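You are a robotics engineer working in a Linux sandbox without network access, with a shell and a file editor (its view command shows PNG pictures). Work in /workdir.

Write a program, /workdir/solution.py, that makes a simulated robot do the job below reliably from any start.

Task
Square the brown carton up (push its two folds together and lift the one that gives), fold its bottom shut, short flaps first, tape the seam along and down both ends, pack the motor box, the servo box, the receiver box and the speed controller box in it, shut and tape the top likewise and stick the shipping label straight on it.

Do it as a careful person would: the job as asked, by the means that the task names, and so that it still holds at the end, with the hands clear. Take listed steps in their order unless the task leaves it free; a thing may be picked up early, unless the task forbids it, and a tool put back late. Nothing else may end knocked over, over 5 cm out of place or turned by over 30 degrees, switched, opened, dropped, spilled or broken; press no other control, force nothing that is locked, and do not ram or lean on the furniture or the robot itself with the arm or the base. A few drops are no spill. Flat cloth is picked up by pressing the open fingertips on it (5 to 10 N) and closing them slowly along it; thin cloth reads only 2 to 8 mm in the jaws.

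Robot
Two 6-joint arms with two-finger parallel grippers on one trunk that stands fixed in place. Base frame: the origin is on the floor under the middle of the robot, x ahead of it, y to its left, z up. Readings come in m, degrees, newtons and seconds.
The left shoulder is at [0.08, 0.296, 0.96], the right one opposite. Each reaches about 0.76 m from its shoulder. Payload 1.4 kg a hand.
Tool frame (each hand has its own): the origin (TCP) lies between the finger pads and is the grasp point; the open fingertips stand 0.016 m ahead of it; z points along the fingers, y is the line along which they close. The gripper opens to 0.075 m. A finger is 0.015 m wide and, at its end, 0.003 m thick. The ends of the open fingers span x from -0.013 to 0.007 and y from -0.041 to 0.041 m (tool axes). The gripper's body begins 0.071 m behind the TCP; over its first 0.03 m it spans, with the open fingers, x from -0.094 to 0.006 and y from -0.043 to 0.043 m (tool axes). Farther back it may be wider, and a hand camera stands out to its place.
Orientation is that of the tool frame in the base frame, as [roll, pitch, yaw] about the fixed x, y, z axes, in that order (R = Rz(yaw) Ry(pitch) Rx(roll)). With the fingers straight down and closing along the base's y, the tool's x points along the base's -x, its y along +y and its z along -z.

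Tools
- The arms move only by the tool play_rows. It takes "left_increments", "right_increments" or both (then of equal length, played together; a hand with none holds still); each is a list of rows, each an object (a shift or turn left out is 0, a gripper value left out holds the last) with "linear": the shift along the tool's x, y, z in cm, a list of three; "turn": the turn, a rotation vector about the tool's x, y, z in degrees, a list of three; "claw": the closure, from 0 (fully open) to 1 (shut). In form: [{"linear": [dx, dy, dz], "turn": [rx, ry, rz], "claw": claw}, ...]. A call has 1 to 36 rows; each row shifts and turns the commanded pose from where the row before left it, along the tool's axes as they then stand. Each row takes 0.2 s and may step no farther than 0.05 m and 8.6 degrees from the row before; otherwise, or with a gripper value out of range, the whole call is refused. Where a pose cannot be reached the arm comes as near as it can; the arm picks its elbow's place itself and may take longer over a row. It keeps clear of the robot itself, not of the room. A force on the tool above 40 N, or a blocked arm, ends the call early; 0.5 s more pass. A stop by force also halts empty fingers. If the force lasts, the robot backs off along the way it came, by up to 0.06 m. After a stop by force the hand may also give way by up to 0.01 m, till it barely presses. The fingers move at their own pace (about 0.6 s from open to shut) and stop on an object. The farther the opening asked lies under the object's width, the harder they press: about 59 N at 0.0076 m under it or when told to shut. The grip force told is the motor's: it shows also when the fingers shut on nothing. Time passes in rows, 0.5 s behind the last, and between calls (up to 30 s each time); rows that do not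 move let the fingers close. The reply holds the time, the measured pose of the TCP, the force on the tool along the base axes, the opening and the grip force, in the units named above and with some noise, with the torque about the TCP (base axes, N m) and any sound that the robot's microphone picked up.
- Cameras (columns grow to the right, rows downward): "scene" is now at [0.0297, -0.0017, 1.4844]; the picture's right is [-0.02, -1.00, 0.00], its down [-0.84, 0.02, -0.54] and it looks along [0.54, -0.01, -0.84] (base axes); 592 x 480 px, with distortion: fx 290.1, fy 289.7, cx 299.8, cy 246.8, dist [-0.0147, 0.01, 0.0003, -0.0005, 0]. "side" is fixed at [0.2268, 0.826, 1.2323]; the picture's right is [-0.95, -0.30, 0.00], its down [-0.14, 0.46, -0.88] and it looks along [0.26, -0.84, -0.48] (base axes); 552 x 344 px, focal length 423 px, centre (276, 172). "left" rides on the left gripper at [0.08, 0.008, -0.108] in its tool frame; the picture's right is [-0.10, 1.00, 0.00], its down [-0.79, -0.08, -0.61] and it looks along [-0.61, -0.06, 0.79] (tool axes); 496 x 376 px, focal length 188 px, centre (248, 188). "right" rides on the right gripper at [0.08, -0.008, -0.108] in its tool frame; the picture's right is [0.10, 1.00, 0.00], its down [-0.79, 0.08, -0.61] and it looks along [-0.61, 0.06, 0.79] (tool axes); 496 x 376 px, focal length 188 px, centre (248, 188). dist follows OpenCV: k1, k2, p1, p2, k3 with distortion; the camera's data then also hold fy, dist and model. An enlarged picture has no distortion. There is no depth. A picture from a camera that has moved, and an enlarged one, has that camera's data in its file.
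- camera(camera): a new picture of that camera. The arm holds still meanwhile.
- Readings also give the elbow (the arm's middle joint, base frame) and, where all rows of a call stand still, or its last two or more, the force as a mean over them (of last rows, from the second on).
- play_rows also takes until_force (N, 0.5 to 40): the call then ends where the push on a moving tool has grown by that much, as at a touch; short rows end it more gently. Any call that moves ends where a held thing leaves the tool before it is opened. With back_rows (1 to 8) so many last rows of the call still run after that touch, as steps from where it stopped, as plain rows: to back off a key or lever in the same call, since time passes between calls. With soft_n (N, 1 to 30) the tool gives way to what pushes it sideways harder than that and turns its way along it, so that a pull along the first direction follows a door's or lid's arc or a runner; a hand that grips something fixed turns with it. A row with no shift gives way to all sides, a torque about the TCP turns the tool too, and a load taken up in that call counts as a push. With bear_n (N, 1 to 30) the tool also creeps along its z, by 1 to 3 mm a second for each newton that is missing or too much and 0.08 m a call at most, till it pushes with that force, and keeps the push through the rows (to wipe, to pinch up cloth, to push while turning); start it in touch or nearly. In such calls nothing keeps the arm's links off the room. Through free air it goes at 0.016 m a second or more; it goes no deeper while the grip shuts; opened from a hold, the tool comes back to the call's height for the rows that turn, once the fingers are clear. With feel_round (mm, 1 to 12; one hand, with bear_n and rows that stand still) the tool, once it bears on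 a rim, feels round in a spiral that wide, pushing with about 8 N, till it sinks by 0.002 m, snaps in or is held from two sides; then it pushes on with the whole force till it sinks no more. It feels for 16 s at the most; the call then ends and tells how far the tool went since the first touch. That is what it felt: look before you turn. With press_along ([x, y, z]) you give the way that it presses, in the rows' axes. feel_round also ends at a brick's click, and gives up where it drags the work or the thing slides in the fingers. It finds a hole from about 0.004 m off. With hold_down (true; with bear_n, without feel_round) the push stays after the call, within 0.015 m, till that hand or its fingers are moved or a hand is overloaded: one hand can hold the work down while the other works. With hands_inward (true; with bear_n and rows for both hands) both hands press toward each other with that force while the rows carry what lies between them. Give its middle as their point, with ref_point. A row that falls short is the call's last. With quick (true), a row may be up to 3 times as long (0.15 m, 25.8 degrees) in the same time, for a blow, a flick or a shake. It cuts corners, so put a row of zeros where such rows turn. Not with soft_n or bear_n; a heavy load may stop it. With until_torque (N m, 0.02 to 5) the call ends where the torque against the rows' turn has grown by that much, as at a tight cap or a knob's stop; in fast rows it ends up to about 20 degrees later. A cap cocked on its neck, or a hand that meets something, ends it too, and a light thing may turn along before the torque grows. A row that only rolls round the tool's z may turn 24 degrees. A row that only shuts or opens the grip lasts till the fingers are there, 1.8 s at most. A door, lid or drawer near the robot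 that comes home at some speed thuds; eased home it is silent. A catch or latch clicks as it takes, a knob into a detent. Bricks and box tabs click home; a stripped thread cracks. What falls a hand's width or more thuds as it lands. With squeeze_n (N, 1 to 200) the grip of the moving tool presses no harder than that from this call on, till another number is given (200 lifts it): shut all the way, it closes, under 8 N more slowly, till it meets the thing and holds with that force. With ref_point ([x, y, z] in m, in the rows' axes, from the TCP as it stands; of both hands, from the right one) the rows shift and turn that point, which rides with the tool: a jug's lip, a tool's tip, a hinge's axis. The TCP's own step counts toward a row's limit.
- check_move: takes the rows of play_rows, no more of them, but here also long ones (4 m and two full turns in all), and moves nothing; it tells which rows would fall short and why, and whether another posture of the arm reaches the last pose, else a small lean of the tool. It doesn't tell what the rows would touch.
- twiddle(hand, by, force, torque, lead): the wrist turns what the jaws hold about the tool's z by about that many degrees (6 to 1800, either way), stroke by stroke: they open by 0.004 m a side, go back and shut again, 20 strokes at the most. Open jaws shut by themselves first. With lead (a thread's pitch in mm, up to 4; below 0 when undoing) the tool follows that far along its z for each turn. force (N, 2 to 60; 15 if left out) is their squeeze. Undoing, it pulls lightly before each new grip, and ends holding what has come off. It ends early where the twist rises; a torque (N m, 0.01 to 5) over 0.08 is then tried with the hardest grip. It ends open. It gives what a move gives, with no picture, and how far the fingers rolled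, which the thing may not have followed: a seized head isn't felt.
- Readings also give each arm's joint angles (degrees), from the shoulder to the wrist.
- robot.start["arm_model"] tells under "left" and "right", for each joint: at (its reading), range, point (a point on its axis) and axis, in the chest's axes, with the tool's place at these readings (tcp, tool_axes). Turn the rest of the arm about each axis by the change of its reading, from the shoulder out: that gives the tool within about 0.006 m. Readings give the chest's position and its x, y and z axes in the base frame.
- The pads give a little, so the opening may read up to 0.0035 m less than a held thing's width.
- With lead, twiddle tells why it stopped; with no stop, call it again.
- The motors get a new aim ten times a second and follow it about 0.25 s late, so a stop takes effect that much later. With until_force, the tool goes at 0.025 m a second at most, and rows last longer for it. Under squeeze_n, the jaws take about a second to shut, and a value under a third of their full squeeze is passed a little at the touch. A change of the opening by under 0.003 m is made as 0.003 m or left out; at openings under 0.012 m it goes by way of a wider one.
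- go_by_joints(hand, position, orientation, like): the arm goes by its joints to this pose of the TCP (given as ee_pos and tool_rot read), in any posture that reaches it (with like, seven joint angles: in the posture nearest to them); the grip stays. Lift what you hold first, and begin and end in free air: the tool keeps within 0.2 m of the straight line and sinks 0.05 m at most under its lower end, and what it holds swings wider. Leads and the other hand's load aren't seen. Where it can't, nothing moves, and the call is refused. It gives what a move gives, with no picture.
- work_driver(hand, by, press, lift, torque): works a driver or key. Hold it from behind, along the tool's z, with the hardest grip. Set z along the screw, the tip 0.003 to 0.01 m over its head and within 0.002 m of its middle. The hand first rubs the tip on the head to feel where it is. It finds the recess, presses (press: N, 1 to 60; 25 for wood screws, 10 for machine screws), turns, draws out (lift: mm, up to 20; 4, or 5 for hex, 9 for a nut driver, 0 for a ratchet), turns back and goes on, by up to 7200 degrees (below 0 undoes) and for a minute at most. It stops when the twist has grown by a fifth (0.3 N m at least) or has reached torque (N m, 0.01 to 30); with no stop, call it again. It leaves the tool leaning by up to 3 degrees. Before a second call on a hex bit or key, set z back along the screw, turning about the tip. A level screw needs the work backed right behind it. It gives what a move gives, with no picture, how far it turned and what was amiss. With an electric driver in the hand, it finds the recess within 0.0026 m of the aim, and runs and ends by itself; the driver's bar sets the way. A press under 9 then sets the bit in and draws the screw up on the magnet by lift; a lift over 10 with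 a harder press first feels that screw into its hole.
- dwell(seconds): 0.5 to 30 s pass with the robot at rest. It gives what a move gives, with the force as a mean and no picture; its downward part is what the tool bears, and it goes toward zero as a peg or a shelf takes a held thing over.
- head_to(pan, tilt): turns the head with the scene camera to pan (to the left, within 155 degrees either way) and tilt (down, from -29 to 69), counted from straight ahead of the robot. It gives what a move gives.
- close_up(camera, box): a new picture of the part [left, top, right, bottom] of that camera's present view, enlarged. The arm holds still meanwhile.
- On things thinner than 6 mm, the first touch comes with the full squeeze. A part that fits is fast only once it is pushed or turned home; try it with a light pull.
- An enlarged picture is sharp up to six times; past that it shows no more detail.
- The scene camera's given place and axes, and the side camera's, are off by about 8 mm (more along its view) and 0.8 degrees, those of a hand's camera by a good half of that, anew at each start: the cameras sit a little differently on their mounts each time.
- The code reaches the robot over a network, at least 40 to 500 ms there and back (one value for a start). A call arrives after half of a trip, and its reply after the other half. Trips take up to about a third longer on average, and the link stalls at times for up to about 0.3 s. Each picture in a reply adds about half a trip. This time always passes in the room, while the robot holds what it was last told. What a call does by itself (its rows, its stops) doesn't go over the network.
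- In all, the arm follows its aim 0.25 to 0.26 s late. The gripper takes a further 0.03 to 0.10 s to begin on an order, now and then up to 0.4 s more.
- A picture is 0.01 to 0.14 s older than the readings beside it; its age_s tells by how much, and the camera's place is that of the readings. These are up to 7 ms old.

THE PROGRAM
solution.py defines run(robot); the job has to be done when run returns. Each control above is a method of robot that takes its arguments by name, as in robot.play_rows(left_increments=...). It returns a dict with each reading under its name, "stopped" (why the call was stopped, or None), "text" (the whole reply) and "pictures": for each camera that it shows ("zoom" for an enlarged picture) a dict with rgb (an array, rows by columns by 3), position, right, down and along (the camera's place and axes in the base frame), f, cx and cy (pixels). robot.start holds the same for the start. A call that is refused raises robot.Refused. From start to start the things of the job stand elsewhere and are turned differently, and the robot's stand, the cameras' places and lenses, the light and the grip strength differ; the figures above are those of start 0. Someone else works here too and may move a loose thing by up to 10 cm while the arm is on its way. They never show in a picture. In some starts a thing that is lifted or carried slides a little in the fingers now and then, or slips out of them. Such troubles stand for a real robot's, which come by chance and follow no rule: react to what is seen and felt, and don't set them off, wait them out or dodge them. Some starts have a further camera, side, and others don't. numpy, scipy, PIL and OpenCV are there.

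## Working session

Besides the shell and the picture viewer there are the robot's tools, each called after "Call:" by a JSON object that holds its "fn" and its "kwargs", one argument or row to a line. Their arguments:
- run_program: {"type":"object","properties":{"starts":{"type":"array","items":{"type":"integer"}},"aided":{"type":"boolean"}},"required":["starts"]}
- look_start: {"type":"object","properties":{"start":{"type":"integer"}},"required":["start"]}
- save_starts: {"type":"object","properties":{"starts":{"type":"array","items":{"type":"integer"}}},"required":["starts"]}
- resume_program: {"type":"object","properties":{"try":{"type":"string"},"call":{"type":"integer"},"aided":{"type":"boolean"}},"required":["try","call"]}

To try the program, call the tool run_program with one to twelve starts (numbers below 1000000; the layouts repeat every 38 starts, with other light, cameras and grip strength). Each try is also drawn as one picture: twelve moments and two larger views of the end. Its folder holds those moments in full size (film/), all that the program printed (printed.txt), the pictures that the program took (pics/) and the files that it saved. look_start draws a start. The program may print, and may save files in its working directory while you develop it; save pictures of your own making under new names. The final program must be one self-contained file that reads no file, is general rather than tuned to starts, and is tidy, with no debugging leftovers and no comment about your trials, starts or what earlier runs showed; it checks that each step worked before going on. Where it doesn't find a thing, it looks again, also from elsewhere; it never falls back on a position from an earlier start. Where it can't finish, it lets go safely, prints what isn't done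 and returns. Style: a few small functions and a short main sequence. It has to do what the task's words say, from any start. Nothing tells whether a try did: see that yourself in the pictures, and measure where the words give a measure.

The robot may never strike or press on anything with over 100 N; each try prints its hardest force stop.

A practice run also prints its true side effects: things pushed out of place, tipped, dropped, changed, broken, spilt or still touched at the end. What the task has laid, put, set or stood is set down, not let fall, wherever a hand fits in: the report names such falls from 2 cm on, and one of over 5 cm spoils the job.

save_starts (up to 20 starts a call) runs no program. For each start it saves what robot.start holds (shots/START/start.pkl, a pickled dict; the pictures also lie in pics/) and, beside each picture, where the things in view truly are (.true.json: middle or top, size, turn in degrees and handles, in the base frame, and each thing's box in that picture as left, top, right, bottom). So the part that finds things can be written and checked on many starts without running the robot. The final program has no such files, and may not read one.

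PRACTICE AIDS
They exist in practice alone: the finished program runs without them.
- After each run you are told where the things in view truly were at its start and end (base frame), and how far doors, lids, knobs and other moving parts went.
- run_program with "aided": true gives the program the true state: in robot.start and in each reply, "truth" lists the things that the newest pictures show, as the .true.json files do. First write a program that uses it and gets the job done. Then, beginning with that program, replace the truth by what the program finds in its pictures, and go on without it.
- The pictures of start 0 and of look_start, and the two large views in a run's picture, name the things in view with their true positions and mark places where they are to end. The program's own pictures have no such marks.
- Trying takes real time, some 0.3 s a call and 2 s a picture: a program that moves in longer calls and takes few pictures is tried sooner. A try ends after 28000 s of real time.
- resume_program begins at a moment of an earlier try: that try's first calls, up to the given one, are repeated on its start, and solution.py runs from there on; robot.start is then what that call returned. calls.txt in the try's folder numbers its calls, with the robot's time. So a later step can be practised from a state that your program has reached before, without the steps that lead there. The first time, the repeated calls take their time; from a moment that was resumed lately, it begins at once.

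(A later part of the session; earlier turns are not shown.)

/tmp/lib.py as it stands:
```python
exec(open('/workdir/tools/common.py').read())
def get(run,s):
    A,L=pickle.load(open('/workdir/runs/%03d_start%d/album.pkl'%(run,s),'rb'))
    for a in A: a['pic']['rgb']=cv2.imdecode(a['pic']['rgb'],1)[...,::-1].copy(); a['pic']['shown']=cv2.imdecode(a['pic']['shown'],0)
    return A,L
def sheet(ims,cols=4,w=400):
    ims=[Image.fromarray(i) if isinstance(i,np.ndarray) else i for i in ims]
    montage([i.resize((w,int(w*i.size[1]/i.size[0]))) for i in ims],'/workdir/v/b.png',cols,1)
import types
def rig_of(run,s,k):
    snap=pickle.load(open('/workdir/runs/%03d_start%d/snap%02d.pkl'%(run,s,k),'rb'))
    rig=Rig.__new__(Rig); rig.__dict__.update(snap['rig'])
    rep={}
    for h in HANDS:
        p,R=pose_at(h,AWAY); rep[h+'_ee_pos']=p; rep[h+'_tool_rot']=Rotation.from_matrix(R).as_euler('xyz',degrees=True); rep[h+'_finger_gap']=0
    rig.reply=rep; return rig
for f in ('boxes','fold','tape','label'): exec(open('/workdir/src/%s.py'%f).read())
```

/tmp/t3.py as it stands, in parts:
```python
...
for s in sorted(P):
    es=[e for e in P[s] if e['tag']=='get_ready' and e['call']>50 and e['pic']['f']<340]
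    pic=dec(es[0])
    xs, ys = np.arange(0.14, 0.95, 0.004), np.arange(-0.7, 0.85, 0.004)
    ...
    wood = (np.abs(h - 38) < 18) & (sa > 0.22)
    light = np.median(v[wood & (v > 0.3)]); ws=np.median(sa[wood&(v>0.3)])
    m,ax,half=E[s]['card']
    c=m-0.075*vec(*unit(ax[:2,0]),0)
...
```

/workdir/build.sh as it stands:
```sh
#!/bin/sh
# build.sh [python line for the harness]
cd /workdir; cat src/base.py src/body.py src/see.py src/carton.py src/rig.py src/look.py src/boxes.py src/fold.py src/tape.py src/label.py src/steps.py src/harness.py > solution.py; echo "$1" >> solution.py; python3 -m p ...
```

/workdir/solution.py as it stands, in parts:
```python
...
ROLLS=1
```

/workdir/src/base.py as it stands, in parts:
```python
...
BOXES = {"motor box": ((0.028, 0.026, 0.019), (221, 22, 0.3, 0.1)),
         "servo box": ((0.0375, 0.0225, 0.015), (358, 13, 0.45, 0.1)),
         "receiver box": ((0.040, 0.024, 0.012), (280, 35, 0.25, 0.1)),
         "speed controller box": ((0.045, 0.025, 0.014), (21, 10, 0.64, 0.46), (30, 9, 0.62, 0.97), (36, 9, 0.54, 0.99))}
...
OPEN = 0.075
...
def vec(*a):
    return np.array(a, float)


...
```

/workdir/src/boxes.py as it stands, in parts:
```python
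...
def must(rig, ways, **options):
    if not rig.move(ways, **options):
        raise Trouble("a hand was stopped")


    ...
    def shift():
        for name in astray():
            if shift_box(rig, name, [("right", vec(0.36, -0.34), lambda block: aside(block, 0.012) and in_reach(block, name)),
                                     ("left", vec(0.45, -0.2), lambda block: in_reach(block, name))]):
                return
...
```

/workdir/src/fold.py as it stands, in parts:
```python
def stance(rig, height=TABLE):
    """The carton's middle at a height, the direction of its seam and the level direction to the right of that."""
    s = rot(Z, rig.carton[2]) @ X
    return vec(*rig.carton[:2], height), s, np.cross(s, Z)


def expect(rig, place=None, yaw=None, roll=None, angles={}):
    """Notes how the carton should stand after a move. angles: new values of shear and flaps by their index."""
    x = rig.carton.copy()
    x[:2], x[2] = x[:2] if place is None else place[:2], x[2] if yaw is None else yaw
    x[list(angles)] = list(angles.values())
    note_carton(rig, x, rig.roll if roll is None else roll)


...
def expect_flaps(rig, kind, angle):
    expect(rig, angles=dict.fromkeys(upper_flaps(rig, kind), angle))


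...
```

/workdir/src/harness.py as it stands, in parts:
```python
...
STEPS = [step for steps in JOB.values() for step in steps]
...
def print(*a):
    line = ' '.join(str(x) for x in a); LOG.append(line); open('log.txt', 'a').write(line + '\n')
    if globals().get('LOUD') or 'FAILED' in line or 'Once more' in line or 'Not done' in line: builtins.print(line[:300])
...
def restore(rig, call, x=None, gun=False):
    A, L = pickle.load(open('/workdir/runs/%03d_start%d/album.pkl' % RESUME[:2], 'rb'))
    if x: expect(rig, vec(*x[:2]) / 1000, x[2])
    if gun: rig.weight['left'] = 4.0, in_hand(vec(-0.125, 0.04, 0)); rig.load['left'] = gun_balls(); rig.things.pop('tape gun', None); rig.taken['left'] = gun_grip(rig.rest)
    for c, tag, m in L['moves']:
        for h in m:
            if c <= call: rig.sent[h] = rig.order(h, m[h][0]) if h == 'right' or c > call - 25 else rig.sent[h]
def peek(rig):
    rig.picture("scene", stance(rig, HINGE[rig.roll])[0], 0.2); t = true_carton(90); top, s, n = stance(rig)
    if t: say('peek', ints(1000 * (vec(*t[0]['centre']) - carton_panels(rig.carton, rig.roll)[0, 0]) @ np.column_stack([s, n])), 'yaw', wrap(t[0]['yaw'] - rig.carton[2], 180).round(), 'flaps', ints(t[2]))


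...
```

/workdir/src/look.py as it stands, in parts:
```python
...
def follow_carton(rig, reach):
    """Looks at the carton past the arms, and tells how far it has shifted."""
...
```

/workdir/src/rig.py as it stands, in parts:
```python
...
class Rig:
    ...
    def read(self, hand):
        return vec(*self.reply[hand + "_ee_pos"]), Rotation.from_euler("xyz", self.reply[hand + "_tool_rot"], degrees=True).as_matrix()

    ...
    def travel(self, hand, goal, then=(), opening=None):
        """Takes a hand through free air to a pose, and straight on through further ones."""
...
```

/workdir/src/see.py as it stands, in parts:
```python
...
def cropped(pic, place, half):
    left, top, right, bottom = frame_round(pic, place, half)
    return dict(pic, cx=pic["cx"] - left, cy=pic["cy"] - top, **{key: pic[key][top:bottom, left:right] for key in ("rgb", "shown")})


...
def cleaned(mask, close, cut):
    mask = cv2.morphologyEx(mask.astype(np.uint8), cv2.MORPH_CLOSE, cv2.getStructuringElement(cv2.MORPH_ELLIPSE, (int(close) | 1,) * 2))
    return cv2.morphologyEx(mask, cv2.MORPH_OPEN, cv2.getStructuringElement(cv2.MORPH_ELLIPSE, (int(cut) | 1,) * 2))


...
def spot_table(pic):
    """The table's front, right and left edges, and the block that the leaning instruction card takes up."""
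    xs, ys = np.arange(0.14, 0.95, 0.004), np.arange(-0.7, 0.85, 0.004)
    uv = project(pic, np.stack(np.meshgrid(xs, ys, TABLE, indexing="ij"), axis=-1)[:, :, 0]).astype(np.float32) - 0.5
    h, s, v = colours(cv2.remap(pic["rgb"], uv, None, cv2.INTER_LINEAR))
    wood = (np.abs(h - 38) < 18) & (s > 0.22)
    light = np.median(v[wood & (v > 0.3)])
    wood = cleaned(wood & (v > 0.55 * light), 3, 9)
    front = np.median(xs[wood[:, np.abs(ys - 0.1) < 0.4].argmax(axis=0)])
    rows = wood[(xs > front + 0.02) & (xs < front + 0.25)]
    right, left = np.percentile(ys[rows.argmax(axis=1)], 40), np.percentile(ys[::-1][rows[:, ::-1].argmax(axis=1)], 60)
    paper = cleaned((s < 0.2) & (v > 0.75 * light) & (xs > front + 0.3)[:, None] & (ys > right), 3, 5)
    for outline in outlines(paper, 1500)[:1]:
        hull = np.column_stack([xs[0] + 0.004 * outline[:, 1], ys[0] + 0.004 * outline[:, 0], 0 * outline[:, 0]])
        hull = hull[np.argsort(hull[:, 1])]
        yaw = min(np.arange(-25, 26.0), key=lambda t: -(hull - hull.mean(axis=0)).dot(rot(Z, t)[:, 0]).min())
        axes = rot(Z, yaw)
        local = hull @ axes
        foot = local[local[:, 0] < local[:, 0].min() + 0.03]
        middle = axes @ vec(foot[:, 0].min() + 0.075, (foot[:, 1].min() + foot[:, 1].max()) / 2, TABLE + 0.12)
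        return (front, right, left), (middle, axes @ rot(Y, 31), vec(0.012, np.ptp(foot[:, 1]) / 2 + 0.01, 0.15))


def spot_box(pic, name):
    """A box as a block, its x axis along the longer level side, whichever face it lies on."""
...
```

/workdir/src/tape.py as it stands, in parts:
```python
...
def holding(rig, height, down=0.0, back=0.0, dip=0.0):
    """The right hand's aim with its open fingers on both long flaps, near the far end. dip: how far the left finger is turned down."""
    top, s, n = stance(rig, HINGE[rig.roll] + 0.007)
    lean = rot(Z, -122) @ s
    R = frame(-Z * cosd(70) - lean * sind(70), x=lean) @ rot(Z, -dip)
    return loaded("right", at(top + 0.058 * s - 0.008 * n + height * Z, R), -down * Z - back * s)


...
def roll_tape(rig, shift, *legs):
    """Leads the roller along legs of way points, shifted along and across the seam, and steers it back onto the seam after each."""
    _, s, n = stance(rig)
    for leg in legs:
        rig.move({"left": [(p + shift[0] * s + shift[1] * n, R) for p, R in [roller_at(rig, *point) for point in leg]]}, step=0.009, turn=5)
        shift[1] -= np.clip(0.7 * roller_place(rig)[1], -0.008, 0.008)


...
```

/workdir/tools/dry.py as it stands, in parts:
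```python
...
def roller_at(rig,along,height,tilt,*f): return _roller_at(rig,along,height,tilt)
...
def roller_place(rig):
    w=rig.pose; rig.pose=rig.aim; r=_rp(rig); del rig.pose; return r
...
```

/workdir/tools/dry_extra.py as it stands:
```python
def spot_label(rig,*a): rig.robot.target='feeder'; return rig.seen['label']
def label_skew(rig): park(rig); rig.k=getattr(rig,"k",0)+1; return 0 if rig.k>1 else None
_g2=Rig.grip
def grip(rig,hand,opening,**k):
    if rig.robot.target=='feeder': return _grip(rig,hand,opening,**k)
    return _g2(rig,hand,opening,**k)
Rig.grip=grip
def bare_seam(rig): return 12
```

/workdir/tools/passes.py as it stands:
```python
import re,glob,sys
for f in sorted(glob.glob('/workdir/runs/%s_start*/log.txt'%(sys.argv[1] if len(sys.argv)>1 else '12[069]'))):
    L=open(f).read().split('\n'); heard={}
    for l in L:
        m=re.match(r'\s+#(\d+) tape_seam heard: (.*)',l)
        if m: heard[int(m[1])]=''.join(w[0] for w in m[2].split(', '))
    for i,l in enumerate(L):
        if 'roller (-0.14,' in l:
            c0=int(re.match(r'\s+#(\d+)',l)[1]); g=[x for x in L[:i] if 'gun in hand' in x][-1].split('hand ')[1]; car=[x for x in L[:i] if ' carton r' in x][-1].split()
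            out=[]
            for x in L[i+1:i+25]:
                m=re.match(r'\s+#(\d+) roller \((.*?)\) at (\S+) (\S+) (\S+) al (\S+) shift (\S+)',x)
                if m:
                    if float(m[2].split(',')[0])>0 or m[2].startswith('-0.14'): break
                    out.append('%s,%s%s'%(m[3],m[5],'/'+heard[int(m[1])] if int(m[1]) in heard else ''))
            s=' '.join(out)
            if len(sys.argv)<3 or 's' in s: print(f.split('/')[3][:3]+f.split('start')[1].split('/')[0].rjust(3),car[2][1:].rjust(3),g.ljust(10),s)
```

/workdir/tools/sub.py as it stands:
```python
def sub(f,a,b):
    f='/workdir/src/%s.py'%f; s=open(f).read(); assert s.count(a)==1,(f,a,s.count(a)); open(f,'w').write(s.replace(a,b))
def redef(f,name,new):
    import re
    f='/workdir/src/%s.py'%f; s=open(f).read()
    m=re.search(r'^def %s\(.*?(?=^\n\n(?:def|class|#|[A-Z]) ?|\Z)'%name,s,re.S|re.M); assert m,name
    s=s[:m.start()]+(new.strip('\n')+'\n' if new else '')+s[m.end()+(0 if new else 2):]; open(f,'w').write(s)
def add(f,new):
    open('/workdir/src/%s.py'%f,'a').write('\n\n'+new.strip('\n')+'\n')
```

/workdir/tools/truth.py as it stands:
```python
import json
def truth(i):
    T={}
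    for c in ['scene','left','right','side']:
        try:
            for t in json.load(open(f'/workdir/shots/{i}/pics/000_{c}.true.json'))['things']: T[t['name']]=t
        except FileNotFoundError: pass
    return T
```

View /workdir/v/b.png

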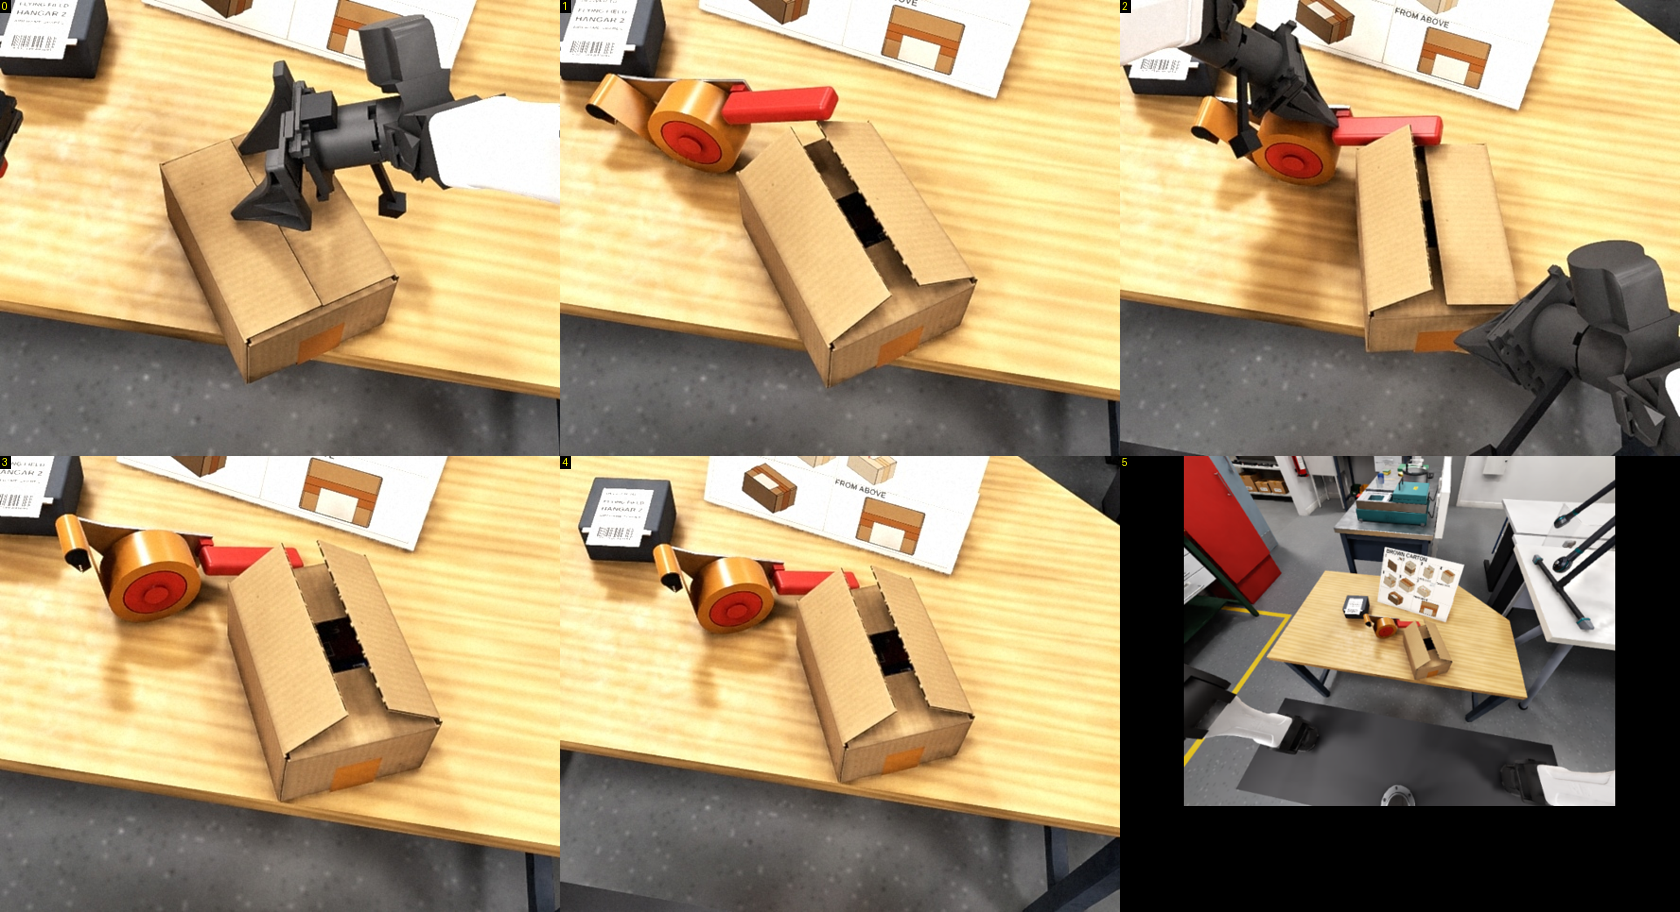

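```bash
cd /workdir; sed -i "s/es=\[e for e in P\[s\] if e\['tag'\]=='get_ready' and e\['call'\]>50 and e\['pic'\]\['f'\]<340\]/es=[e for e in P[s] if e['tag']=='get_ready' and e['call']>50 and e['pic']['f']<450][:1]/; s/    pic=dec(es\[0\])/    if not es: continue\n    pic=dec(es[0])/" /tmp/t3.py; python3 /tmp/t3.py; cat /tmp/dry.out
```

```text
0 wood s 0.44 light 0.93 card s [0.05 0.16 0.63] ratio 1.44 v [0.68 0.88 1.  ] (array([ 0.015,  0.085, -0.   ]), 0.0)
2 wood s 0.38 light 0.90 card s [0.04 0.05 0.45] ratio 1.17 v [0.71 0.96 0.99] (array([-0.02 ,  0.034,  0.   ]), 0.0)
4 wood s 0.39 light 0.87 card s [0.   0.01 0.43] ratio 1.12 v [0.56 0.95 0.98] (array([-0.008, -0.04 , -0.   ]), 0.001)
6 wood s 0.36 light 0.93 card s [0.03 0.05 0.42] ratio 1.15 v [0.64 0.93 0.98] (array([-0.021, -0.081, -0.   ]), 0.004)
7 wood s 0.46 light 0.77 card s [0.08 0.09 0.55] ratio 1.19 v [0.55 0.9  0.91] (array([ 0.001, -0.   ,  0.   ]), 0.002)
8 wood s 0.37 light 0.80 card s [0.   0.01 0.53] ratio 1.42 v [0.54 0.85 0.88] (array([-0.036,  0.11 ,  0.   ]), 0.002)
9 wood s 0.45 light 0.77 card s [0.06 0.1  0.6 ] ratio 1.35 v [0.55 0.81 0.91] (array([0.015, 0.06 , 0.   ]), 0.0)
10 wood s 0.39 light 0.89 card s [0.02 0.03 0.54] ratio 1.41 v [0.54 0.95 0.96] (array([ 0.003, -0.005,  0.   ]), 0.002)
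11 wood s 0.42 light 0.89 card s [0.06 0.09 0.64] ratio 1.51 v [0.6  0.89 1.  ] (array([-0.017,  0.062,  0.   ]), -0.038)
12 wood s 0.45 light 0.79 card s [0.07 0.08 0.59] ratio 1.31 v [0.48 0.86 0.87] (array([ 0.004, -0.004,  0.   ]), 0.0)
13 wood s 0.44 light 0.85 card s [0.06 0.08 0.38] ratio 0.86 v [0.57 0.93 0.95] (array([-0.013, -0.003,  0.   ]), 0.0)
14 wood s 0.40 light 0.94 card s [0.01 0.02 0.55] ratio 1.37 v [0.61 0.99 1.  ] (array([-0.005, -0.015,  0.   ]), -0.002)
15 wood s 0.42 light 0.86 card s [0.03 0.04 0.29] ratio 0.69 v [0.68 0.96 0.98] (array([-0.025, -0.048, -0.   ]), 0.004)
16 wood s 0.46 light 0.88 card s [0.1  0.11 0.61] ratio 1.32 v [0.57 0.94 0.98] (array([-0.009,  0.024,  0.   ]), -0.002)
17 wood s 0.39 light 0.81 card s [0.04 0.04 0.26] ratio 0.66 v [0.57 0.86 0.88] (array([-0.02 , -0.014,  0.   ]), 0.0)
18 wood s 0.47 light 0.88 card s [0.06 0.07 0.57] ratio 1.20 v [0.67 0.98 1.  ] (array([0.003, 0.023, 0.   ]), 0.001)
20 wood s 0.37 light 0.86 card s [0.03 0.04 0.45] ratio 1.21 v [0.52 0.95 0.97] (array([-0.02 , -0.016, -0.   ]), 0.002)
21 wood s 0.47 light 0.78 card s [0.08 0.09 0.56] ratio 1.18 v [0.57 0.86 0.88] (array([-0.022,  0.018,  0.   ]), -0.001)
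22 wood s 0.32 light 0.79 card s [0.06 0.08 0.44] ratio 1.35 v [0.47 0.98 1.  ] (array([-0.011, -0.038,  0.   ]), 0.002)
23 wood s 0.38 light 0.91 card s [0.01 0.02 0.45] ratio 1.17 v [0.63 0.98 1.  ] (array([-0.01 , -0.012,  0.   ]), 0.003)
24 wood s 0.35 light 0.85 card s [0.03 0.05 0.49] ratio 1.40 v [0.54 0.96 0.99] (array([ 0.014, -0.003,  0.   ]), 0.001)
25 wood s 0.44 light 0.85 card s [0.07 0.09 0.6 ] ratio 1.37 v [0.56 0.89 0.93] (array([0.003, 0.037, 0.   ]), -0.002)
26 wood s 0.37 light 0.90 card s [0.04 0.05 0.52] ratio 1.41 v [0.54 0.96 0.97] (array([ 0.008, -0.012,  0.   ]), 0.0)
27 wood s 0.37 light 0.93 card s [0.   0.01 0.54] ratio 1.45 v [0.65 0.96 1.  ] (array([ 0.007,  0.049, -0.   ]), 0.002)
28 wood s 0.44 light 0.82 card s [0.04 0.05 0.57] ratio 1.30 v [0.52 0.9  0.92] (array([-0.011,  0.025, -0.   ]), 0.002)
29 wood s 0.35 light 0.80 card s [0.02 0.03 0.5 ] ratio 1.42 v [0.51 0.9  0.92] (array([-0.004, -0.006,  0.   ]), 0.002)
30 wood s 0.39 light 0.87 card s [0.02 0.03 0.44] ratio 1.10 v [0.65 0.96 0.98] (array([-0.003,  0.023,  0.   ]), 0.003)
31 wood s 0.39 light 0.98 card s [0.   0.01 0.53] ratio 1.35 v [0.57 0.99 1.  ] (array([ 0.021, -0.02 ,  0.   ]), -0.002)
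33 wood s 0.47 light 0.74 card s [0.19 0.2  0.69] ratio 1.46 v [0.49 0.76 0.77] None
34 wood s 0.47 light 0.82 card s [0.1  0.11 0.59] ratio 1.23 v [0.46 0.9  0.92] (array([ 0.003, -0.018,  0.   ]), 0.002)
35 wood s 0.39 light 0.90 card s [0.02 0.03 0.51] ratio 1.31 v [0.6  0.98 1.  ] (array([-0.014, -0.005,  0.   ]), -0.0)
32 calls 367 cpu 14 4 tape_seam:arms -1(start_strip/roll_tape) tape_seam:arms -3(start_strip/roll_tape)
1 calls 368 cpu 15 4 tape_seam:arms -1(start_strip/roll_tape) tape_seam:arms -3(start_strip/roll_tape)
```

View /workdir/v/b.png

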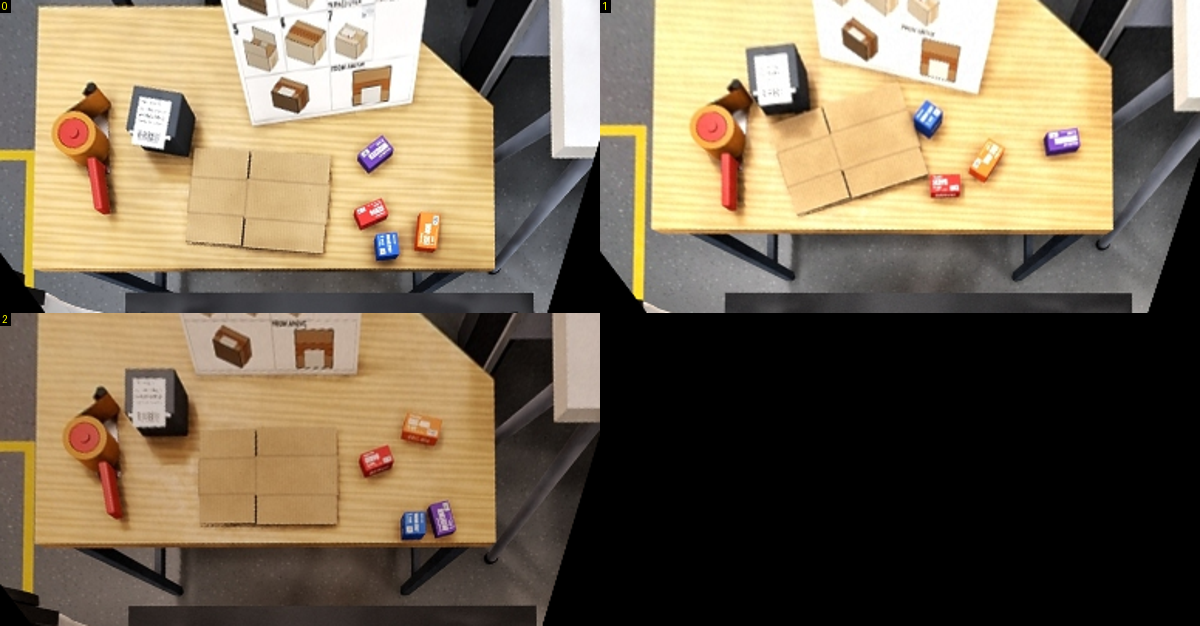

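```bash
cd /workdir; cat > /tmp/e2.py <<'E'
exec(open('/workdir/tools/sub.py').read())
sub('see','''    light = np.median(v[wood & (v > 0.3)])
''','''    tint, light = np.median(s[wood & (v > 0.3)]), np.median(v[wood & (v > 0.3)])
''')
sub('see','paper = cleaned((s < 0.2) & (v > 0.75 * light)','paper = cleaned((s < max(0.2, 1.2 * tint - 0.28)) & (v > 0.75 * light)')
E
python3 /tmp/e2.py; python3 /tmp/t3.py | awk '{print $1,$4,$(NF-4),$(NF-3),$(NF-2),$(NF-1),$NF}' | grep -E "^(7|9|12|16|18|21|33|34) "; cat > /tmp/t4.py <<'E'
import os
exec(open('/tmp/lib.py').read())
A,L=get(129,33)
for a in A:
    if a['call'] in (62,63,64,122,123,124):
        out=[]
        for n in ('tape gun','label',*BOXES):
            r={'tape gun':spot_gun,'label':spot_label}.get(n,lambda p:spot_box(p,n))(a['pic'])
            t=a['truth'].get({'tape gun':'red tape gun','label':'shipping label'}.get(n,n))
            if r is not None: out.append((n[:5],(1000*(r[0]-(r[1]@vec(0.1415,-0.0505,0) if n=='tape gun' else 0)-t['centre'])).round()[:2].tolist()))
        print(a['call'],out)
E
python3 /tmp/t4.py; cat /tmp/dry.out; python3 tools/passes.py | cut -c1-150
```

```text
7 0.46 0. , 0. ]), 0.0)
9 0.45 (array([0.011, 0.056, 0. ]), 0.0)
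12 0.45 , -0.002, 0. ]), 0.002)
16 0.46 (array([-0.013, 0.026, 0. ]), 0.004)
18 0.47 (array([0.001, 0.022, 0. ]), 0.005)
21 0.47 (array([-0.024, 0.021, 0. ]), 0.0)
33 0.47 0.02 , 0. ]), -0.004)
34 0.47 (array([-0.001, -0.022, 0. ]), 0.002)
62 [('motor', [0.0, -3.0]), ('servo', [-4.0, 0.0]), ('recei', [-0.0, -2.0]), ('speed', [-5.0, 0.0])]
63 [('label', [-7.0, -9.0]), ('servo', [-4.0, -0.0]), ('speed', [197.0, 273.0])]
32 calls 367 cpu 14 4 tape_seam:arms -1(start_strip/roll_tape) tape_seam:arms -3(start_strip/roll_tape)
1 calls 368 cpu 15 4 tape_seam:arms -1(start_strip/roll_tape) tape_seam:arms -3(start_strip/roll_tape)
8 calls 354 cpu 15 3 tape_seam:arms -1(start_strip/roll_tape) pack:motor  0(take_box/pick_up) tape_seam:arms -3(start_strip/roll_tape)
9 calls 353 cpu 16 3 tape_seam:arms -1(start_strip/roll_tape) tape_seam:arms -3(start_strip/roll_tape)
120 10  90 63 -19 9   -108,-38/r -76,25/r -73,13 -72,9/r -53,9/r 1,8/rr
120 10 270 64 -19 10  -114,-39/r -84,25/r -81,13 -80,9/r -63,9/r -7,8/rr
120 11  90 70 -20 9   -110,-45/r -80,21/r -75,16/r -76,13 -57,13/r -1,12/rr
120 11 270 70 -20 11  -114,-45/r -85,18/rr -81,16/r -82,14 -60,13/r -2,13/rr
120 13  90 65 -19 10  -113,-38/r -83,24/r -81,12 -79,9/r -61,9/r -7,8/rr
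120 15  90 65 -20 8   -115,-39/r -85,27/r -82,13 -82,10/r -63,9/r -6,9/rr
120 15 270 66 -19 10  -115,-38/r -88,25/rr -85,13 -83,11/r -61,10/r -9,9/rr
120  9  90 68 -20 7   -113,-40/r -83,25/r -80,14/r -79,11 -61,11/r -5,10/rr
120  9 270 67 -20 8   -113,-41/r -81,24/rr -77,17/r -77,14 -57,14/r -3,13/rr
126 16  90 64 -16 8   -116,-40/r -85,25/r -83,13 -84,10/r -64,10/r -9,9/rr
126 16 270 66 -17 9   -116,-42/r -86,22/rr -82,14/r -82,11 -64,11 -6,10/sr
126 16 270 65 -17 10  -116,-43/r -86,23/r -83,12/r -83,10 -62,10/r -9,9/rr
126 17  90 68 -18 10  -108,-40/r -78,24/r -74,15 -72,12/r -55,12 2,11/rr
126 18  90 65 -16 9   -115,-42/r -84,22/r -80,12/r -80,9 -60,9/r -4,9/rr
126 18 270 65 -16 10  -115,-43/r -82,20/rr -80,14/r -80,10 -57,10/r -4,10/rr
126 20  90 65 -20 9   -109,-39/r -79,25/rr -76,14/r -77,11 -55,10/r -3,9/rr
126 20 270 60 -21 34  -111,-41 -81,23 -79,12 -80,9 -59,9
126 20 270 64 -21 9   -112,-39/r -80,24/r -78,14 -80,9/r -60,9/r -4,9/rr
126 21  90 67 -19 10  -115,-40/r -85,23/r -81,18/r -82,15 -61,15/r -6,14/rr
126 21 270 68 -19 8   -113,-40/r -80,25/rr -78,15/r -78,11 -57,11/r -1,11/rr
126 22  90 67 -17 9   -115,-41/r -85,23/r -83,14/r -83,11 -64,11/r -8,10/rr
126 22 270 67 -18 10  -115,-40/r -85,24/rr -81,14 -81,11/r -61,11/r -4,10/rr
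126  4  90 68 -17 8   -115,-41/r -84,25/rr -81,14/r -83,11 -62,10/r -7,10/rr
126  4 270 67 -18 10  -114,-41/r -85,24/rr -83,15 -84,11/r -63,9/r -12,9/rr
126  8  90 68 -17 9   -109,-37/r -79,26/r -76,16 -77,13/sr -56,12/r
126  8  90 68 -17 10  -110,-37/r -78,28/r -78,16/r -79,12 -59,12/r -3,12/rr
126  8 270 67 -18 10  -115,-39/r -84,26/r -81,14/r -83,11 -63,11/r -5,11/rr
129 23  90 64 -22 8   -112,-41/r -80,23/rr -78,13/r -79,10 -60,9/r -2,9/rr
129 23 270 65 -22 11  -113,-39/r -81,23/rr -77,14/r -78,10 -58,10/r -6,9/rr
129 24  90 67 -16 9   -111,-42/r -82,22/rr -78,15/r -79,12 -60,12/r -3,11/rr
129 24 270 66 -16 10  -114,-41/r -86,23/r -82,15/sr -83,12 -62,12/r
129 24 270 65 -16 11  -115,-41/r -85,22/r -80,20/r -80,15 -60,15/r -3,14/rr
129 25  90 67 -21 10  -116,-40/r -86,24/rr -82,15/r -81,12 -63,12/r -7,11/rr
129 25 270 66 -21 10  -116,-39/r -87,24/rr -84,14 -83,12/r -64,11/r -8,10/rr
129 26  90 67 -19 8   -110,-43/r -79,23/rr -75,15/r -75,11 -55,10/r 0,9/rr
129 26 270 65 -20 9   -115,-44/r -83,20/r -80,11/r -78,9 -59,8/r -4,8/rr
129 27  90 68 -19 9   -109,-37/r -82,26/r -78,14 -79,11/sr -59,10/r
129 27  90 68 -19 9   -115,-39/r -88,26/r -84,17/r -85,14 -66,12/r -10,12/rr
129 27 270 67 -19 16  -116,-38/r -90,26 -89,16 -89,14 -67,14 -12,13/s
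129 27 270 68 -19 10  -115,-38/r -90,27 -88,15 -88,11/sr -68,11/r
129 27 270 68 -18 9   -115,-37/r -89,26 -86,14 -87,12/sr -69,12/r
129 28  90 69 -20 11  -115,-40/r -86,25/r -84,15/r -84,13 -64,13/r -9,13/rr
129 28 270 70 -20 11  -114,-37/r -86,26/r -83,16/r -83,14/r -65,14/r -10,13/rr
129 29  90 71 -19 8   -114,-39/r -82,26/rr -81,17 -83,14/r -63,14/r -7,14/rr
129 29 270 69 -20 8   -113,-39/r -82,27/r -80,14 -82,10/r -63,10/r -5,10/rr
129 30  90 68 -22 9   -118,-40/r -88,24/r -85,16/r -84,14 -64,14/r -8,13/rr
129 30 270 68 -22 10  -118,-42/r -88,24/r -84,16/sr -84,14 -64,14/r
129 30 270 68 -22 9   -118,-43/r -88,22/r -84,18/r -83,14 -64,13/r -9,13/rr
129 31  90 66 -19 10  -112,-41/r -83,22/r -77,14/r -76,11 -58,10 -4,10
129 31  90 65 -19 9   -111,-41/r -80,23/r -78,13/r -76,11 -58,10/r -2,9/rr
129 34  90 68 -20 10  -115,-40/r -85,24/rr -81,19/r -82,16 -64,16/r -4,15/rr
129 34 270 68 -19 9   -114,-42/r -81,23/rr -78,19/r -78,15 -58,15/r -2,14/rr
129 35  90 63 -18 13  -111,-40/r -82,25/r -79,13 -77,10/r -56,10/r -3,9/rr
129 35 270 64 -19 10  -116,-39/r -89,24/r -84,17/r -84,15 -62,15/r -6,14/rrTraceback (most recent call last):
  File "/tmp/t4.py", line 10, in <module>
    if r is not None: out.append((n[:5],(1000*(r[0]-(r[1]@vec(0.1415,-0.0505,0) if n=='tape gun' else 0)-t['centre'])).round()[:2].tolist()))
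                                                                                                         ~^^^^^^^^^^
TypeError: 'NoneType' object is not subscriptable
```

```bash
cd /workdir; grep -n -A22 "roller (-0.14," runs/129_start27/log.txt | sed -n 1,130p | cut -c1-150 | grep -v "^--" | cut -d- -f2- | head -125; cat tools/mv.py
```

```text
0.14, -0.04, -8) at -141 -4 -39 al -8 shift 0 3 gap 22
   #312 tape_seam heard: rip
   #312 roller (-0.116, -0.04, -8, 5) at -109 -2 -37 al -9 shift 0 4 gap 22
   #313 tape_seam heard: rip
   #313 roller (-0.092, 0.024, -6) at -82 1 26 al -6 shift 11 3 gap 22
   #314 roller (-0.088, 0.012, -6, 0, 2) at -78 0 14 al -6 shift 11 3 gap 22
   #315 tape_seam heard: snap, rip
   #315 roller (-0.085, 0.012, -6, 0, 8) at -79 -2 11 al -6 shift 11 4 gap 22
   #316 tape_seam heard: rip
   #316 roller (-0.063, 0.012, -2, 0, 8) at -59 0 10 al -2 shift 11 5 gap 22
   #318 tape_seam heard: snap
   #326 note tape gun [0.3738 0.4556 0.749 ] [  -4.   -8. -100.] 2
   #328 carton r90 427 82 35 90 |  s0.09 err 0 0 1 0 ?
   #329 bare 11 of 15
   #330 carton r90 427 83 35 90 |  s0.09 err 0 0 1 0 ?
   #331 bare 11 of 15
   #332 carton r90 427 83 35 90 | 87 84 s0.15 err 0 0 1 0 ?
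   #333 carton r90 427 83 35 90 |  s0.15 err 0 0 1 0 ?
   #334 note tape gun [0.3697 0.4499 0.749 ] [-5. -6.  0.] -3
   #336 handle 7 6 0 ('err', '-1 3 0', -0.8)
   #342 gun in hand 68 -18 9
   #346 gun in hand 68 -19 9
   #346 carton r90 428 83 35 90 |  s0.10 err 1 0 1 0 -1 flaps 88 90 90 90 ? ? ? 0
0.14, -0.04, -8) at -141 -5 -39 al -8 shift 0 4 gap 22
   #351 tape_seam heard: rip
   #351 roller (-0.116, -0.04, -8, 5) at -115 -1 -39 al -9 shift 0 4 gap 22
   #352 tape_seam heard: rip
   #352 roller (-0.092, 0.024, -6) at -88 1 26 al -7 shift 5 3 gap 22
   #353 tape_seam heard: rip
   #353 roller (-0.088, 0.012, -6, 0, 2) at -84 4 17 al -6 shift 5 0 gap 22
   #354 roller (-0.085, 0.012, -6, 0, 8) at -85 -1 14 al -6 shift 5 1 gap 22
   #355 tape_seam heard: rip
   #355 roller (-0.063, 0.012, -2, 0, 8) at -66 -2 12 al -1 shift 5 3 gap 22
   #357 tape_seam heard: rip, rip
   #357 roller (-0.005, 0.012, 8, 0, 8) at -10 -2 12 al 9 shift 5 4 gap 22
   #358 tape_seam heard: rip, rip
   #358 roller (0.055, 0.012, 25, 0, 8) at 53 -2 11 al 26 shift 5 5 gap 22
   #359 gun in hand 69 -24 6
   #359 carton r90 429 83 35 90 |  s0.11 err 1 1 1 0 -1 flaps 89 90 90 90 ? 1 ? ?
   #362 tape_seam heard: rip
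   #362 roller (0.085, 0.012, 47, 0, 2) at 93 4 10 al 45 shift 5 2 gap 22
   #363 tape_seam heard: rip
   #363 roller (0.112, -0.011821940443023184, 49) at 96 -3 9 al 53 shift 5 4 gap 22
   #364 roller (0.11800000000000001, -0.011821940443023184, 49) at 99 -3 8 al 54 shift 5 6 gap 22
   #365 roller (0.12400000000000001, -0.011821940443023184, 49) at 105 0 8 al 54 shift 5 6 gap 22
   #366 roller (0.13, -0.011821940443023184, 49) at 122 3 1 al 51 shift 5 4 gap 22
0.14, -0.04, -8) at -143 -7 -39 al -8 shift 0 5 gap 22
   #654 tape_seam heard: rip
   #654 roller (-0.116, -0.04, -8, 5) at -116 -3 -38 al -9 shift 0 8 gap 22
   #655 roller (-0.092, 0.024, -6) at -90 2 26 al -7 shift 4 6 gap 22
   #656 roller (-0.088, 0.012, -6, 0, 2) at -89 4 16 al -6 shift 4 4 gap 22
   #657 roller (-0.085, 0.012, -6, 0, 8) at -89 0 14 al -6 shift 4 3 gap 22
   #658 roller (-0.063, 0.012, -2, 0, 8) at -67 -2 14 al -2 shift 4 5 gap 22
   #660 tape_seam heard: snap
   #660 roller (-0.005, 0.012, 8, 0, 8) at -12 -1 13 al 9 shift 4 5 gap 22
   #661 roller (0.055, 0.012, 25, 0, 8) at 50 -1 12 al 25 shift 4 6 gap 22
   #662 gun in hand 68 -22 15
   #662 carton r270 425 71 35 90 |  s0.10 err -2 0 0 1 1 flaps 90 ? ? 90 90 53 90 90
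   #665 roller (0.085, 0.012, 47, 0, 2) at 88 4 11 al 46 shift 4 3 gap 22
   #666 roller (0.112, -0.010819903388083897, 49) at 96 1 9 al 52 shift 4 2 gap 22
   #667 roller (0.11800000000000001, -0.010819903388083897, 49) at 102 0 9 al 53 shift 4 3 gap 22
   #668 roller (0.12400000000000001, -0.010819903388083897, 49) at 108 0 9 al 53 shift 4 3 gap 22
   #669 roller (0.13, -0.010819903388083897, 49) at 114 0 9 al 53 shift 4 2 gap 22
   #670 roller (0.136, -0.010819903388083897, 49) at 134 0 -5 al 49 shift 4 2 gap 22
   #672 roller (0.12, -0.012, 52, -5) at 131 0 -13 al 51 shift 12 3 gap 22
   #673 roller (0.12, -0.012, 52, -5) at 130 2 -15 al 50 shift 7 1 gap 22
   #674 roller (0.12, -0.012, 52, -5) at 129 2 -16 al 49 shift 2 0 gap 22
   #675 roller (0.12, -0.061, 55, -5) at 129 2 -65 al 52 shift 2 -2 gap 22
   #676 roller (0.12, -0.061, 45, -5) at 129 -1 -60 al 44 shift 2 -1 gap 22
0.14, -0.04, -8) at -144 -6 -39 al -8 shift 0 5 gap 22
   #720 tape_seam heard: rip
   #720 roller (-0.116, -0.04, -8, 5) at -115 -2 -38 al -9 shift 0 6 gap 22
   #721 roller (-0.092, 0.024, -6) at -90 1 27 al -7 shift 5 6 gap 22
   #722 roller (-0.088, 0.012, -6, 0, 2) at -88 -2 15 al -6 shift 5 7 gap 22
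   #723 tape_seam heard: snap, rip
   #723 roller (-0.085, 0.012, -6, 0, 8) at -88 -2 11 al -6 shift 5 8 gap 22
   #724 tape_seam heard: rip
   #724 roller (-0.063, 0.012, -2, 0, 8) at -68 1 11 al -2 shift 5 8 gap 22
   #726 tape_seam heard: rip
   #730 tape_seam heard: snap
   #734 note tape gun [0.3738 0.4556 0.749 ] [  -0.  -13. -102.] 2
   #736 carton r270 425 70 34 90 |  s0.11 err -2 0 0 1 ?
   #737 bare 10 of 15
   #738 carton r270 425 70 34 90 |  s0.10 err -2 0 0 1 ?
   #739 bare 10 of 15
   #740 carton r270 425 70 34 90 | 87 87 s0.15 err -2 0 0 1 ?
   #741 carton r270 425 70 34 90 |  s0.15 err -2 0 0 1 ?
   #742 note tape gun [0.3704 0.4511 0.749 ] [-5. -6.  0.] -3
   #744 handle 7 6 0 ('err', '-1 2 0', -1.0)
   #750 gun in hand 67 -19 9
   #754 gun in hand 68 -18 9
   #754 carton r270 425 70 34 90 |  s0.12 err -2 0 0 1 1 flaps 90 ? ? 90 90 90 90 90
0.14, -0.04, -8) at -142 -8 -38 al -9 shift 0 5 gap 22
   #758 tape_seam heard: rip
   #758 roller (-0.116, -0.04, -8, 5) at -115 -2 -37 al -9 shift 0 7 gap 22
   #759 roller (-0.092, 0.024, -6) at -89 0 26 al -7 shift 5 7 gap 22
   #760 roller (-0.088, 0.012, -6, 0, 2) at -86 -2 14 al -7 shift 5 8 gap 22
   #761 tape_seam heard: snap, rip
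   #761 roller (-0.085, 0.012, -6, 0, 8) at -87 -2 12 al -6 shift 5 9 gap 22
   #762 tape_seam heard: rip
   #762 roller (-0.063, 0.012, -2, 0, 8) at -69 1 12 al -2 shift 5 9 gap 22
   #768 tape_seam heard: snap
   #772 note tape gun [0.3738 0.4556 0.749 ] [   3.   -0. -103.] 1
   #774 carton r270 425 70 34 90 |  s0.11 err -2 0 0 1 ?
   #775 bare 10 of 15
FAILED in tape_seam call 775 File "solution.py", line 2094, in run | File "solution.py", line 1818, in tape_seam | File "solution.py", line 995, i
import sys
exec(open('/workdir/tools/common.py').read())
A,L=album(sys.argv[1]); a,b=int(sys.argv[2]),int(sys.argv[3])
I=lambda v:' '.join('%d'%round(x) for x in v)
for c,tag,d in L['moves']:
    if a<=c<=b: print(c,*['%s aim %s got %s F %s g%d |'%(h[0],I(1000*(w[0]+w[1]@TIP)),I(1000*(p[0]+p[1]@TIP-w[0]-w[1]@TIP)),I(F),g*1000) for h,(w,p,F,g) in d.items()])
```

```bash
cd /workdir; cat > /tmp/t5.py <<'E'
import os,re
exec(open('/tmp/lib.py').read())
ims=[]
for run,s in ((129,27),(126,8),(129,24),(129,30),(126,16),(129,31),(126,20)):
    A,L=get(run,s); log=open('/workdir/runs/%d_start%d/log.txt'%(run,s)).read()
    starts=[int(c) for c in re.findall(r'#(\d+) roller \(-0.14,',log)]
    for c in starts:
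        a=next((a for a in A if a['call']>c and 'line' in a and a['camera']=='scene'),None)
        if a is None: continue
        m=re.search(r'#%d bare (\d+)'%a['call'],log)
        if m or (run,s,c)==(126,20,starts[1]):
            p=cropped(a['pic'],np.array(a['line'][0]),0.075); ims.append(p['rgb']); print(len(ims)-1,run,s,c,m and m[1])
sheet(ims,4,380)
E
python3 /tmp/t5.py
```

```text
0 129 27 311 11
1 129 27 653 5
2 129 27 719 10
3 129 27 757 10
4 129 24 638 9
5 129 30 588 10
6 126 16 646 2
7 129 31 338 7
8 129 31 400 1
9 126 20 604 None
```

View /workdir/v/b.png

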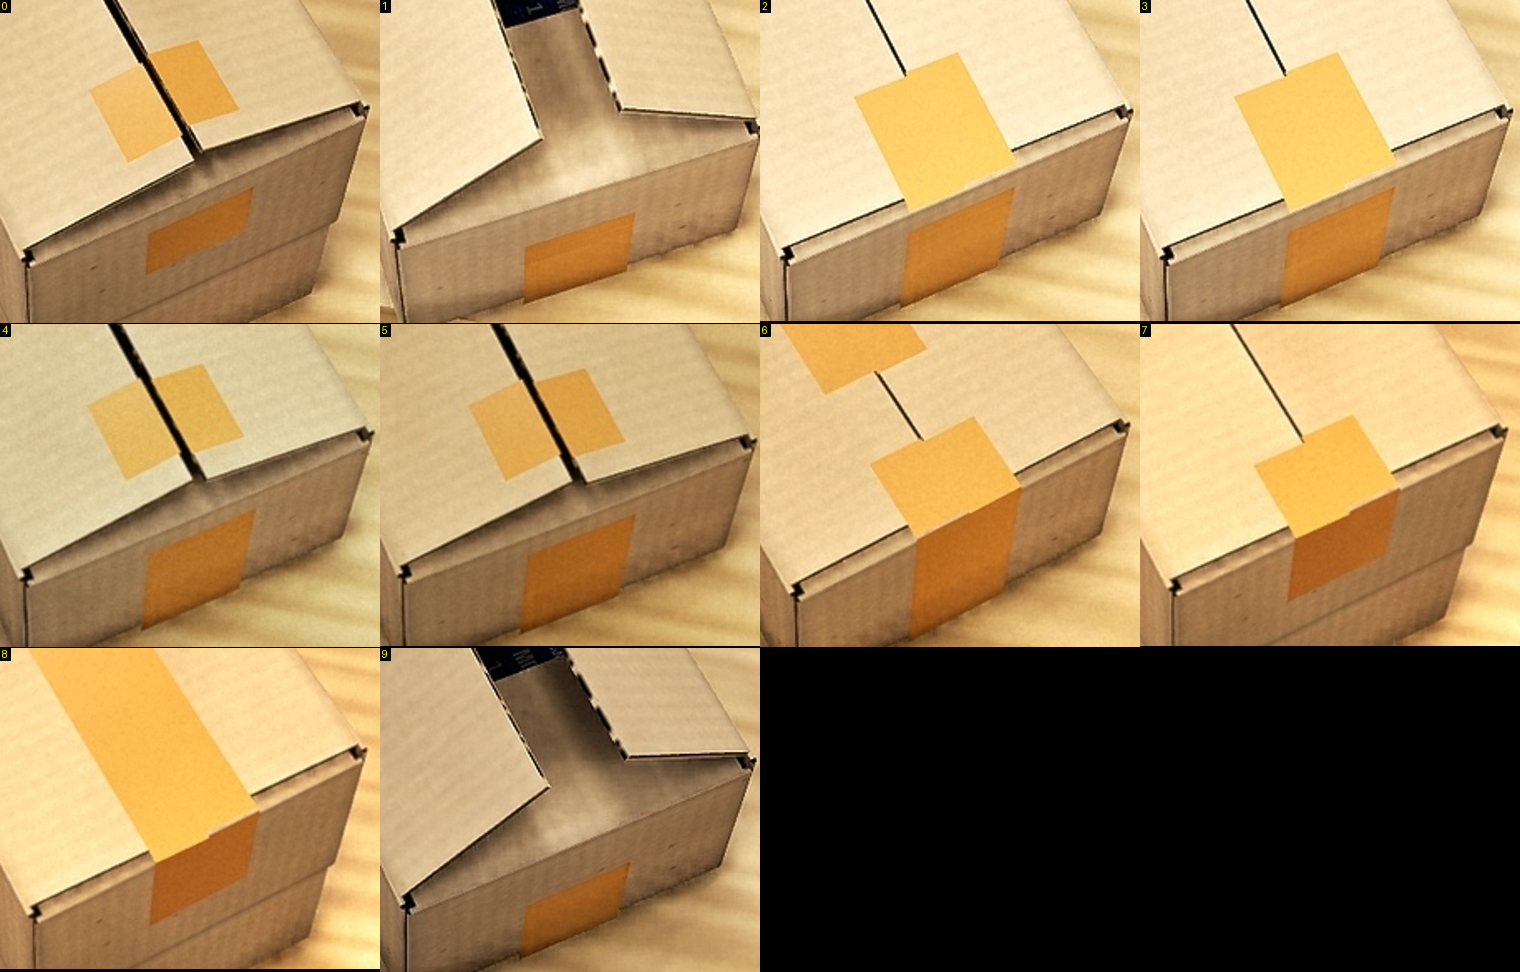

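```bash
cd /workdir; grep -n -B14 -m1 "roller (-0.14," runs/129_start27/log.txt | cut -c1-140; sed -n 300,313p runs/129_start27/calls.txt | cut -c1-120; python3 tools/mv.py 129_start27 304 316
```

```text
33-   #265 carton r90 406 31 90 90 | 3 0 s0.18 err 0 0 1 0 ?
34-   #266 carton r90 405 31 91 90 |  s0.18 err -1 -1 1 1 ?
35-   #275 carton r90 425 78 36 92 |  s0.11 err -1 0 1 1 ?
36-   #289 carton r90 419 86 36 92 | 57 54 s0.16 err -1 -1 1 0 ?
37-== 8 fold_long_flaps done: call 289, clock 710, cpu 15
38-   #290 carton r90 419 86 36 92 |  s0.16 err -1 -1 1 0 ?
39-   #292 carton r90 418 85 36 92 |  s0.16 err -1 -1 1 0 ?
40-   #294 carton r90 419 86 36 90 | 57 54 s0.16 err 1 1 1 0 ?
41-   #295 carton r90 418 86 36 92 |  s0.15 err -1 -1 1 0 ?
42-   #296 note tape gun [0.3758 0.4598 0.749 ] [-5. -6.  0.] -2
43-   #298 handle 7 6 0 ('err', '0 2 0', -0.3)
44-   #304 gun in hand 68 -18 8
45-   #308 gun in hand 68 -19 9
46-   #308 carton r90 423 77 35 92 |  s0.09 err -1 -1 1 0 1 flaps 90 88 90 90 ? ? ? 0
47:   #311 roller (-0.14, -0.04, -8) at -141 -4 -39 al -8 shift 0 3 gap 22
300 738.4 s play_rows
301 740.7 s play_rows
302 742.0 s play_rows
303 743.9 s play_rows
304 744.0 s close_up
305 753.0 s play_rows
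306 754.8 s play_rows
307 757.7 s play_rows
308 757.9 s close_up
309 766.6 s play_rows
310 768.1 s play_rows
311 769.4 s play_rows
312 771.1 s play_rows
313 774.5 s play_rows
306 r aim 460 126 989 got -4 2 3 F -1 0 1 g74 |
307 r aim 443 104 860 got 7 22 37 F 2 2 12 g74 |
309 l aim 232 -19 1079 got -2 2 1 F -1 4 -8 g21 |
310 l aim 261 -60 1079 got -3 2 0 F -1 3 -6 g21 |
311 l aim 269 -55 1059 got -3 2 1 F -1 1 -2 g21 |
312 l aim 305 -30 1058 got -14 -10 2 F -6 0 -8 g21 |
313 l aim 325 -20 1125 got -2 1 1 F -4 4 -10 g21 |
314 l aim 326 -15 1103 got 0 -1 12 F 1 -3 2 g21 |
315 l aim 319 -6 1074 got 6 -9 38 F 0 0 5 g21 |
316 l aim 349 13 1078 got 7 -9 37 F -2 1 1 g21 |
```

```bash
cd /workdir; cat > exp/push.py <<'E'
RESUME=(129,27,8); ROLLS=1; LOUD=1; LAST=9
def hold_flaps(rig):
    rig.travel("right", holding(rig, 0.085, dip=12), opening=OPEN)
    expect_flaps(rig, 0, 90)
    must(rig, {"right": [holding(rig, 0.06, dip=12), holding(rig, 0.03, 4, dip=12), holding(rig, 0.012, 7, dip=10), holding(rig, 0.003, 10), holding(rig, 0, 15, BACK)]}, step=0.02)
    follow_carton(rig, 0.03)
def expt(rig):
    restore(rig, 304, gun=True); expect(rig, vec(0.418, 0.086), 36)
    hold_flaps(rig); shift = np.zeros(2)
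    p, R = roller_at(rig, -0.15, -0.02, -8)
    rig.travel("left", (p - 0.05 * stance(rig)[2], R))
    must(rig, {"left": [(p, R)]}, step=0.015)
    roll_tape(rig, shift, [(-0.14, -0.04, -8)], [(-0.116, -0.04, -8, 5)])
    shift[0] = np.clip(roller_place(rig)[0] + 0.12, -0.01, 0.025)
    for leg in LEGS:
        roll_tape(rig, shift, leg); peek(rig)
    roll_tape(rig, shift, [(-0.088, 0.012, -6, 0, 2)], [(-0.085, 0.012, -6, 0, 8)], [(-0.063, 0.012, -2, 0, 8)]); peek(rig)
STEPS[8]=expt
E
./build.sh "$(cat exp/push.py)
BACK=2; LEGS=[[(-0.12, -0.04, -8, 4.5), (-0.12, -0.02, -8, 4.5)], [(-0.12, -0.002, -8, 4.5)], [(-0.12, 0.012, -8, 4)], [(-0.114, 0.024, -8, 2)], [(-0.092, 0.024, -6)]]"; (python3 tools/dry.py > /tmp/dry.out 2>&1 &)
```

```text
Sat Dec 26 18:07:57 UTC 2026
```

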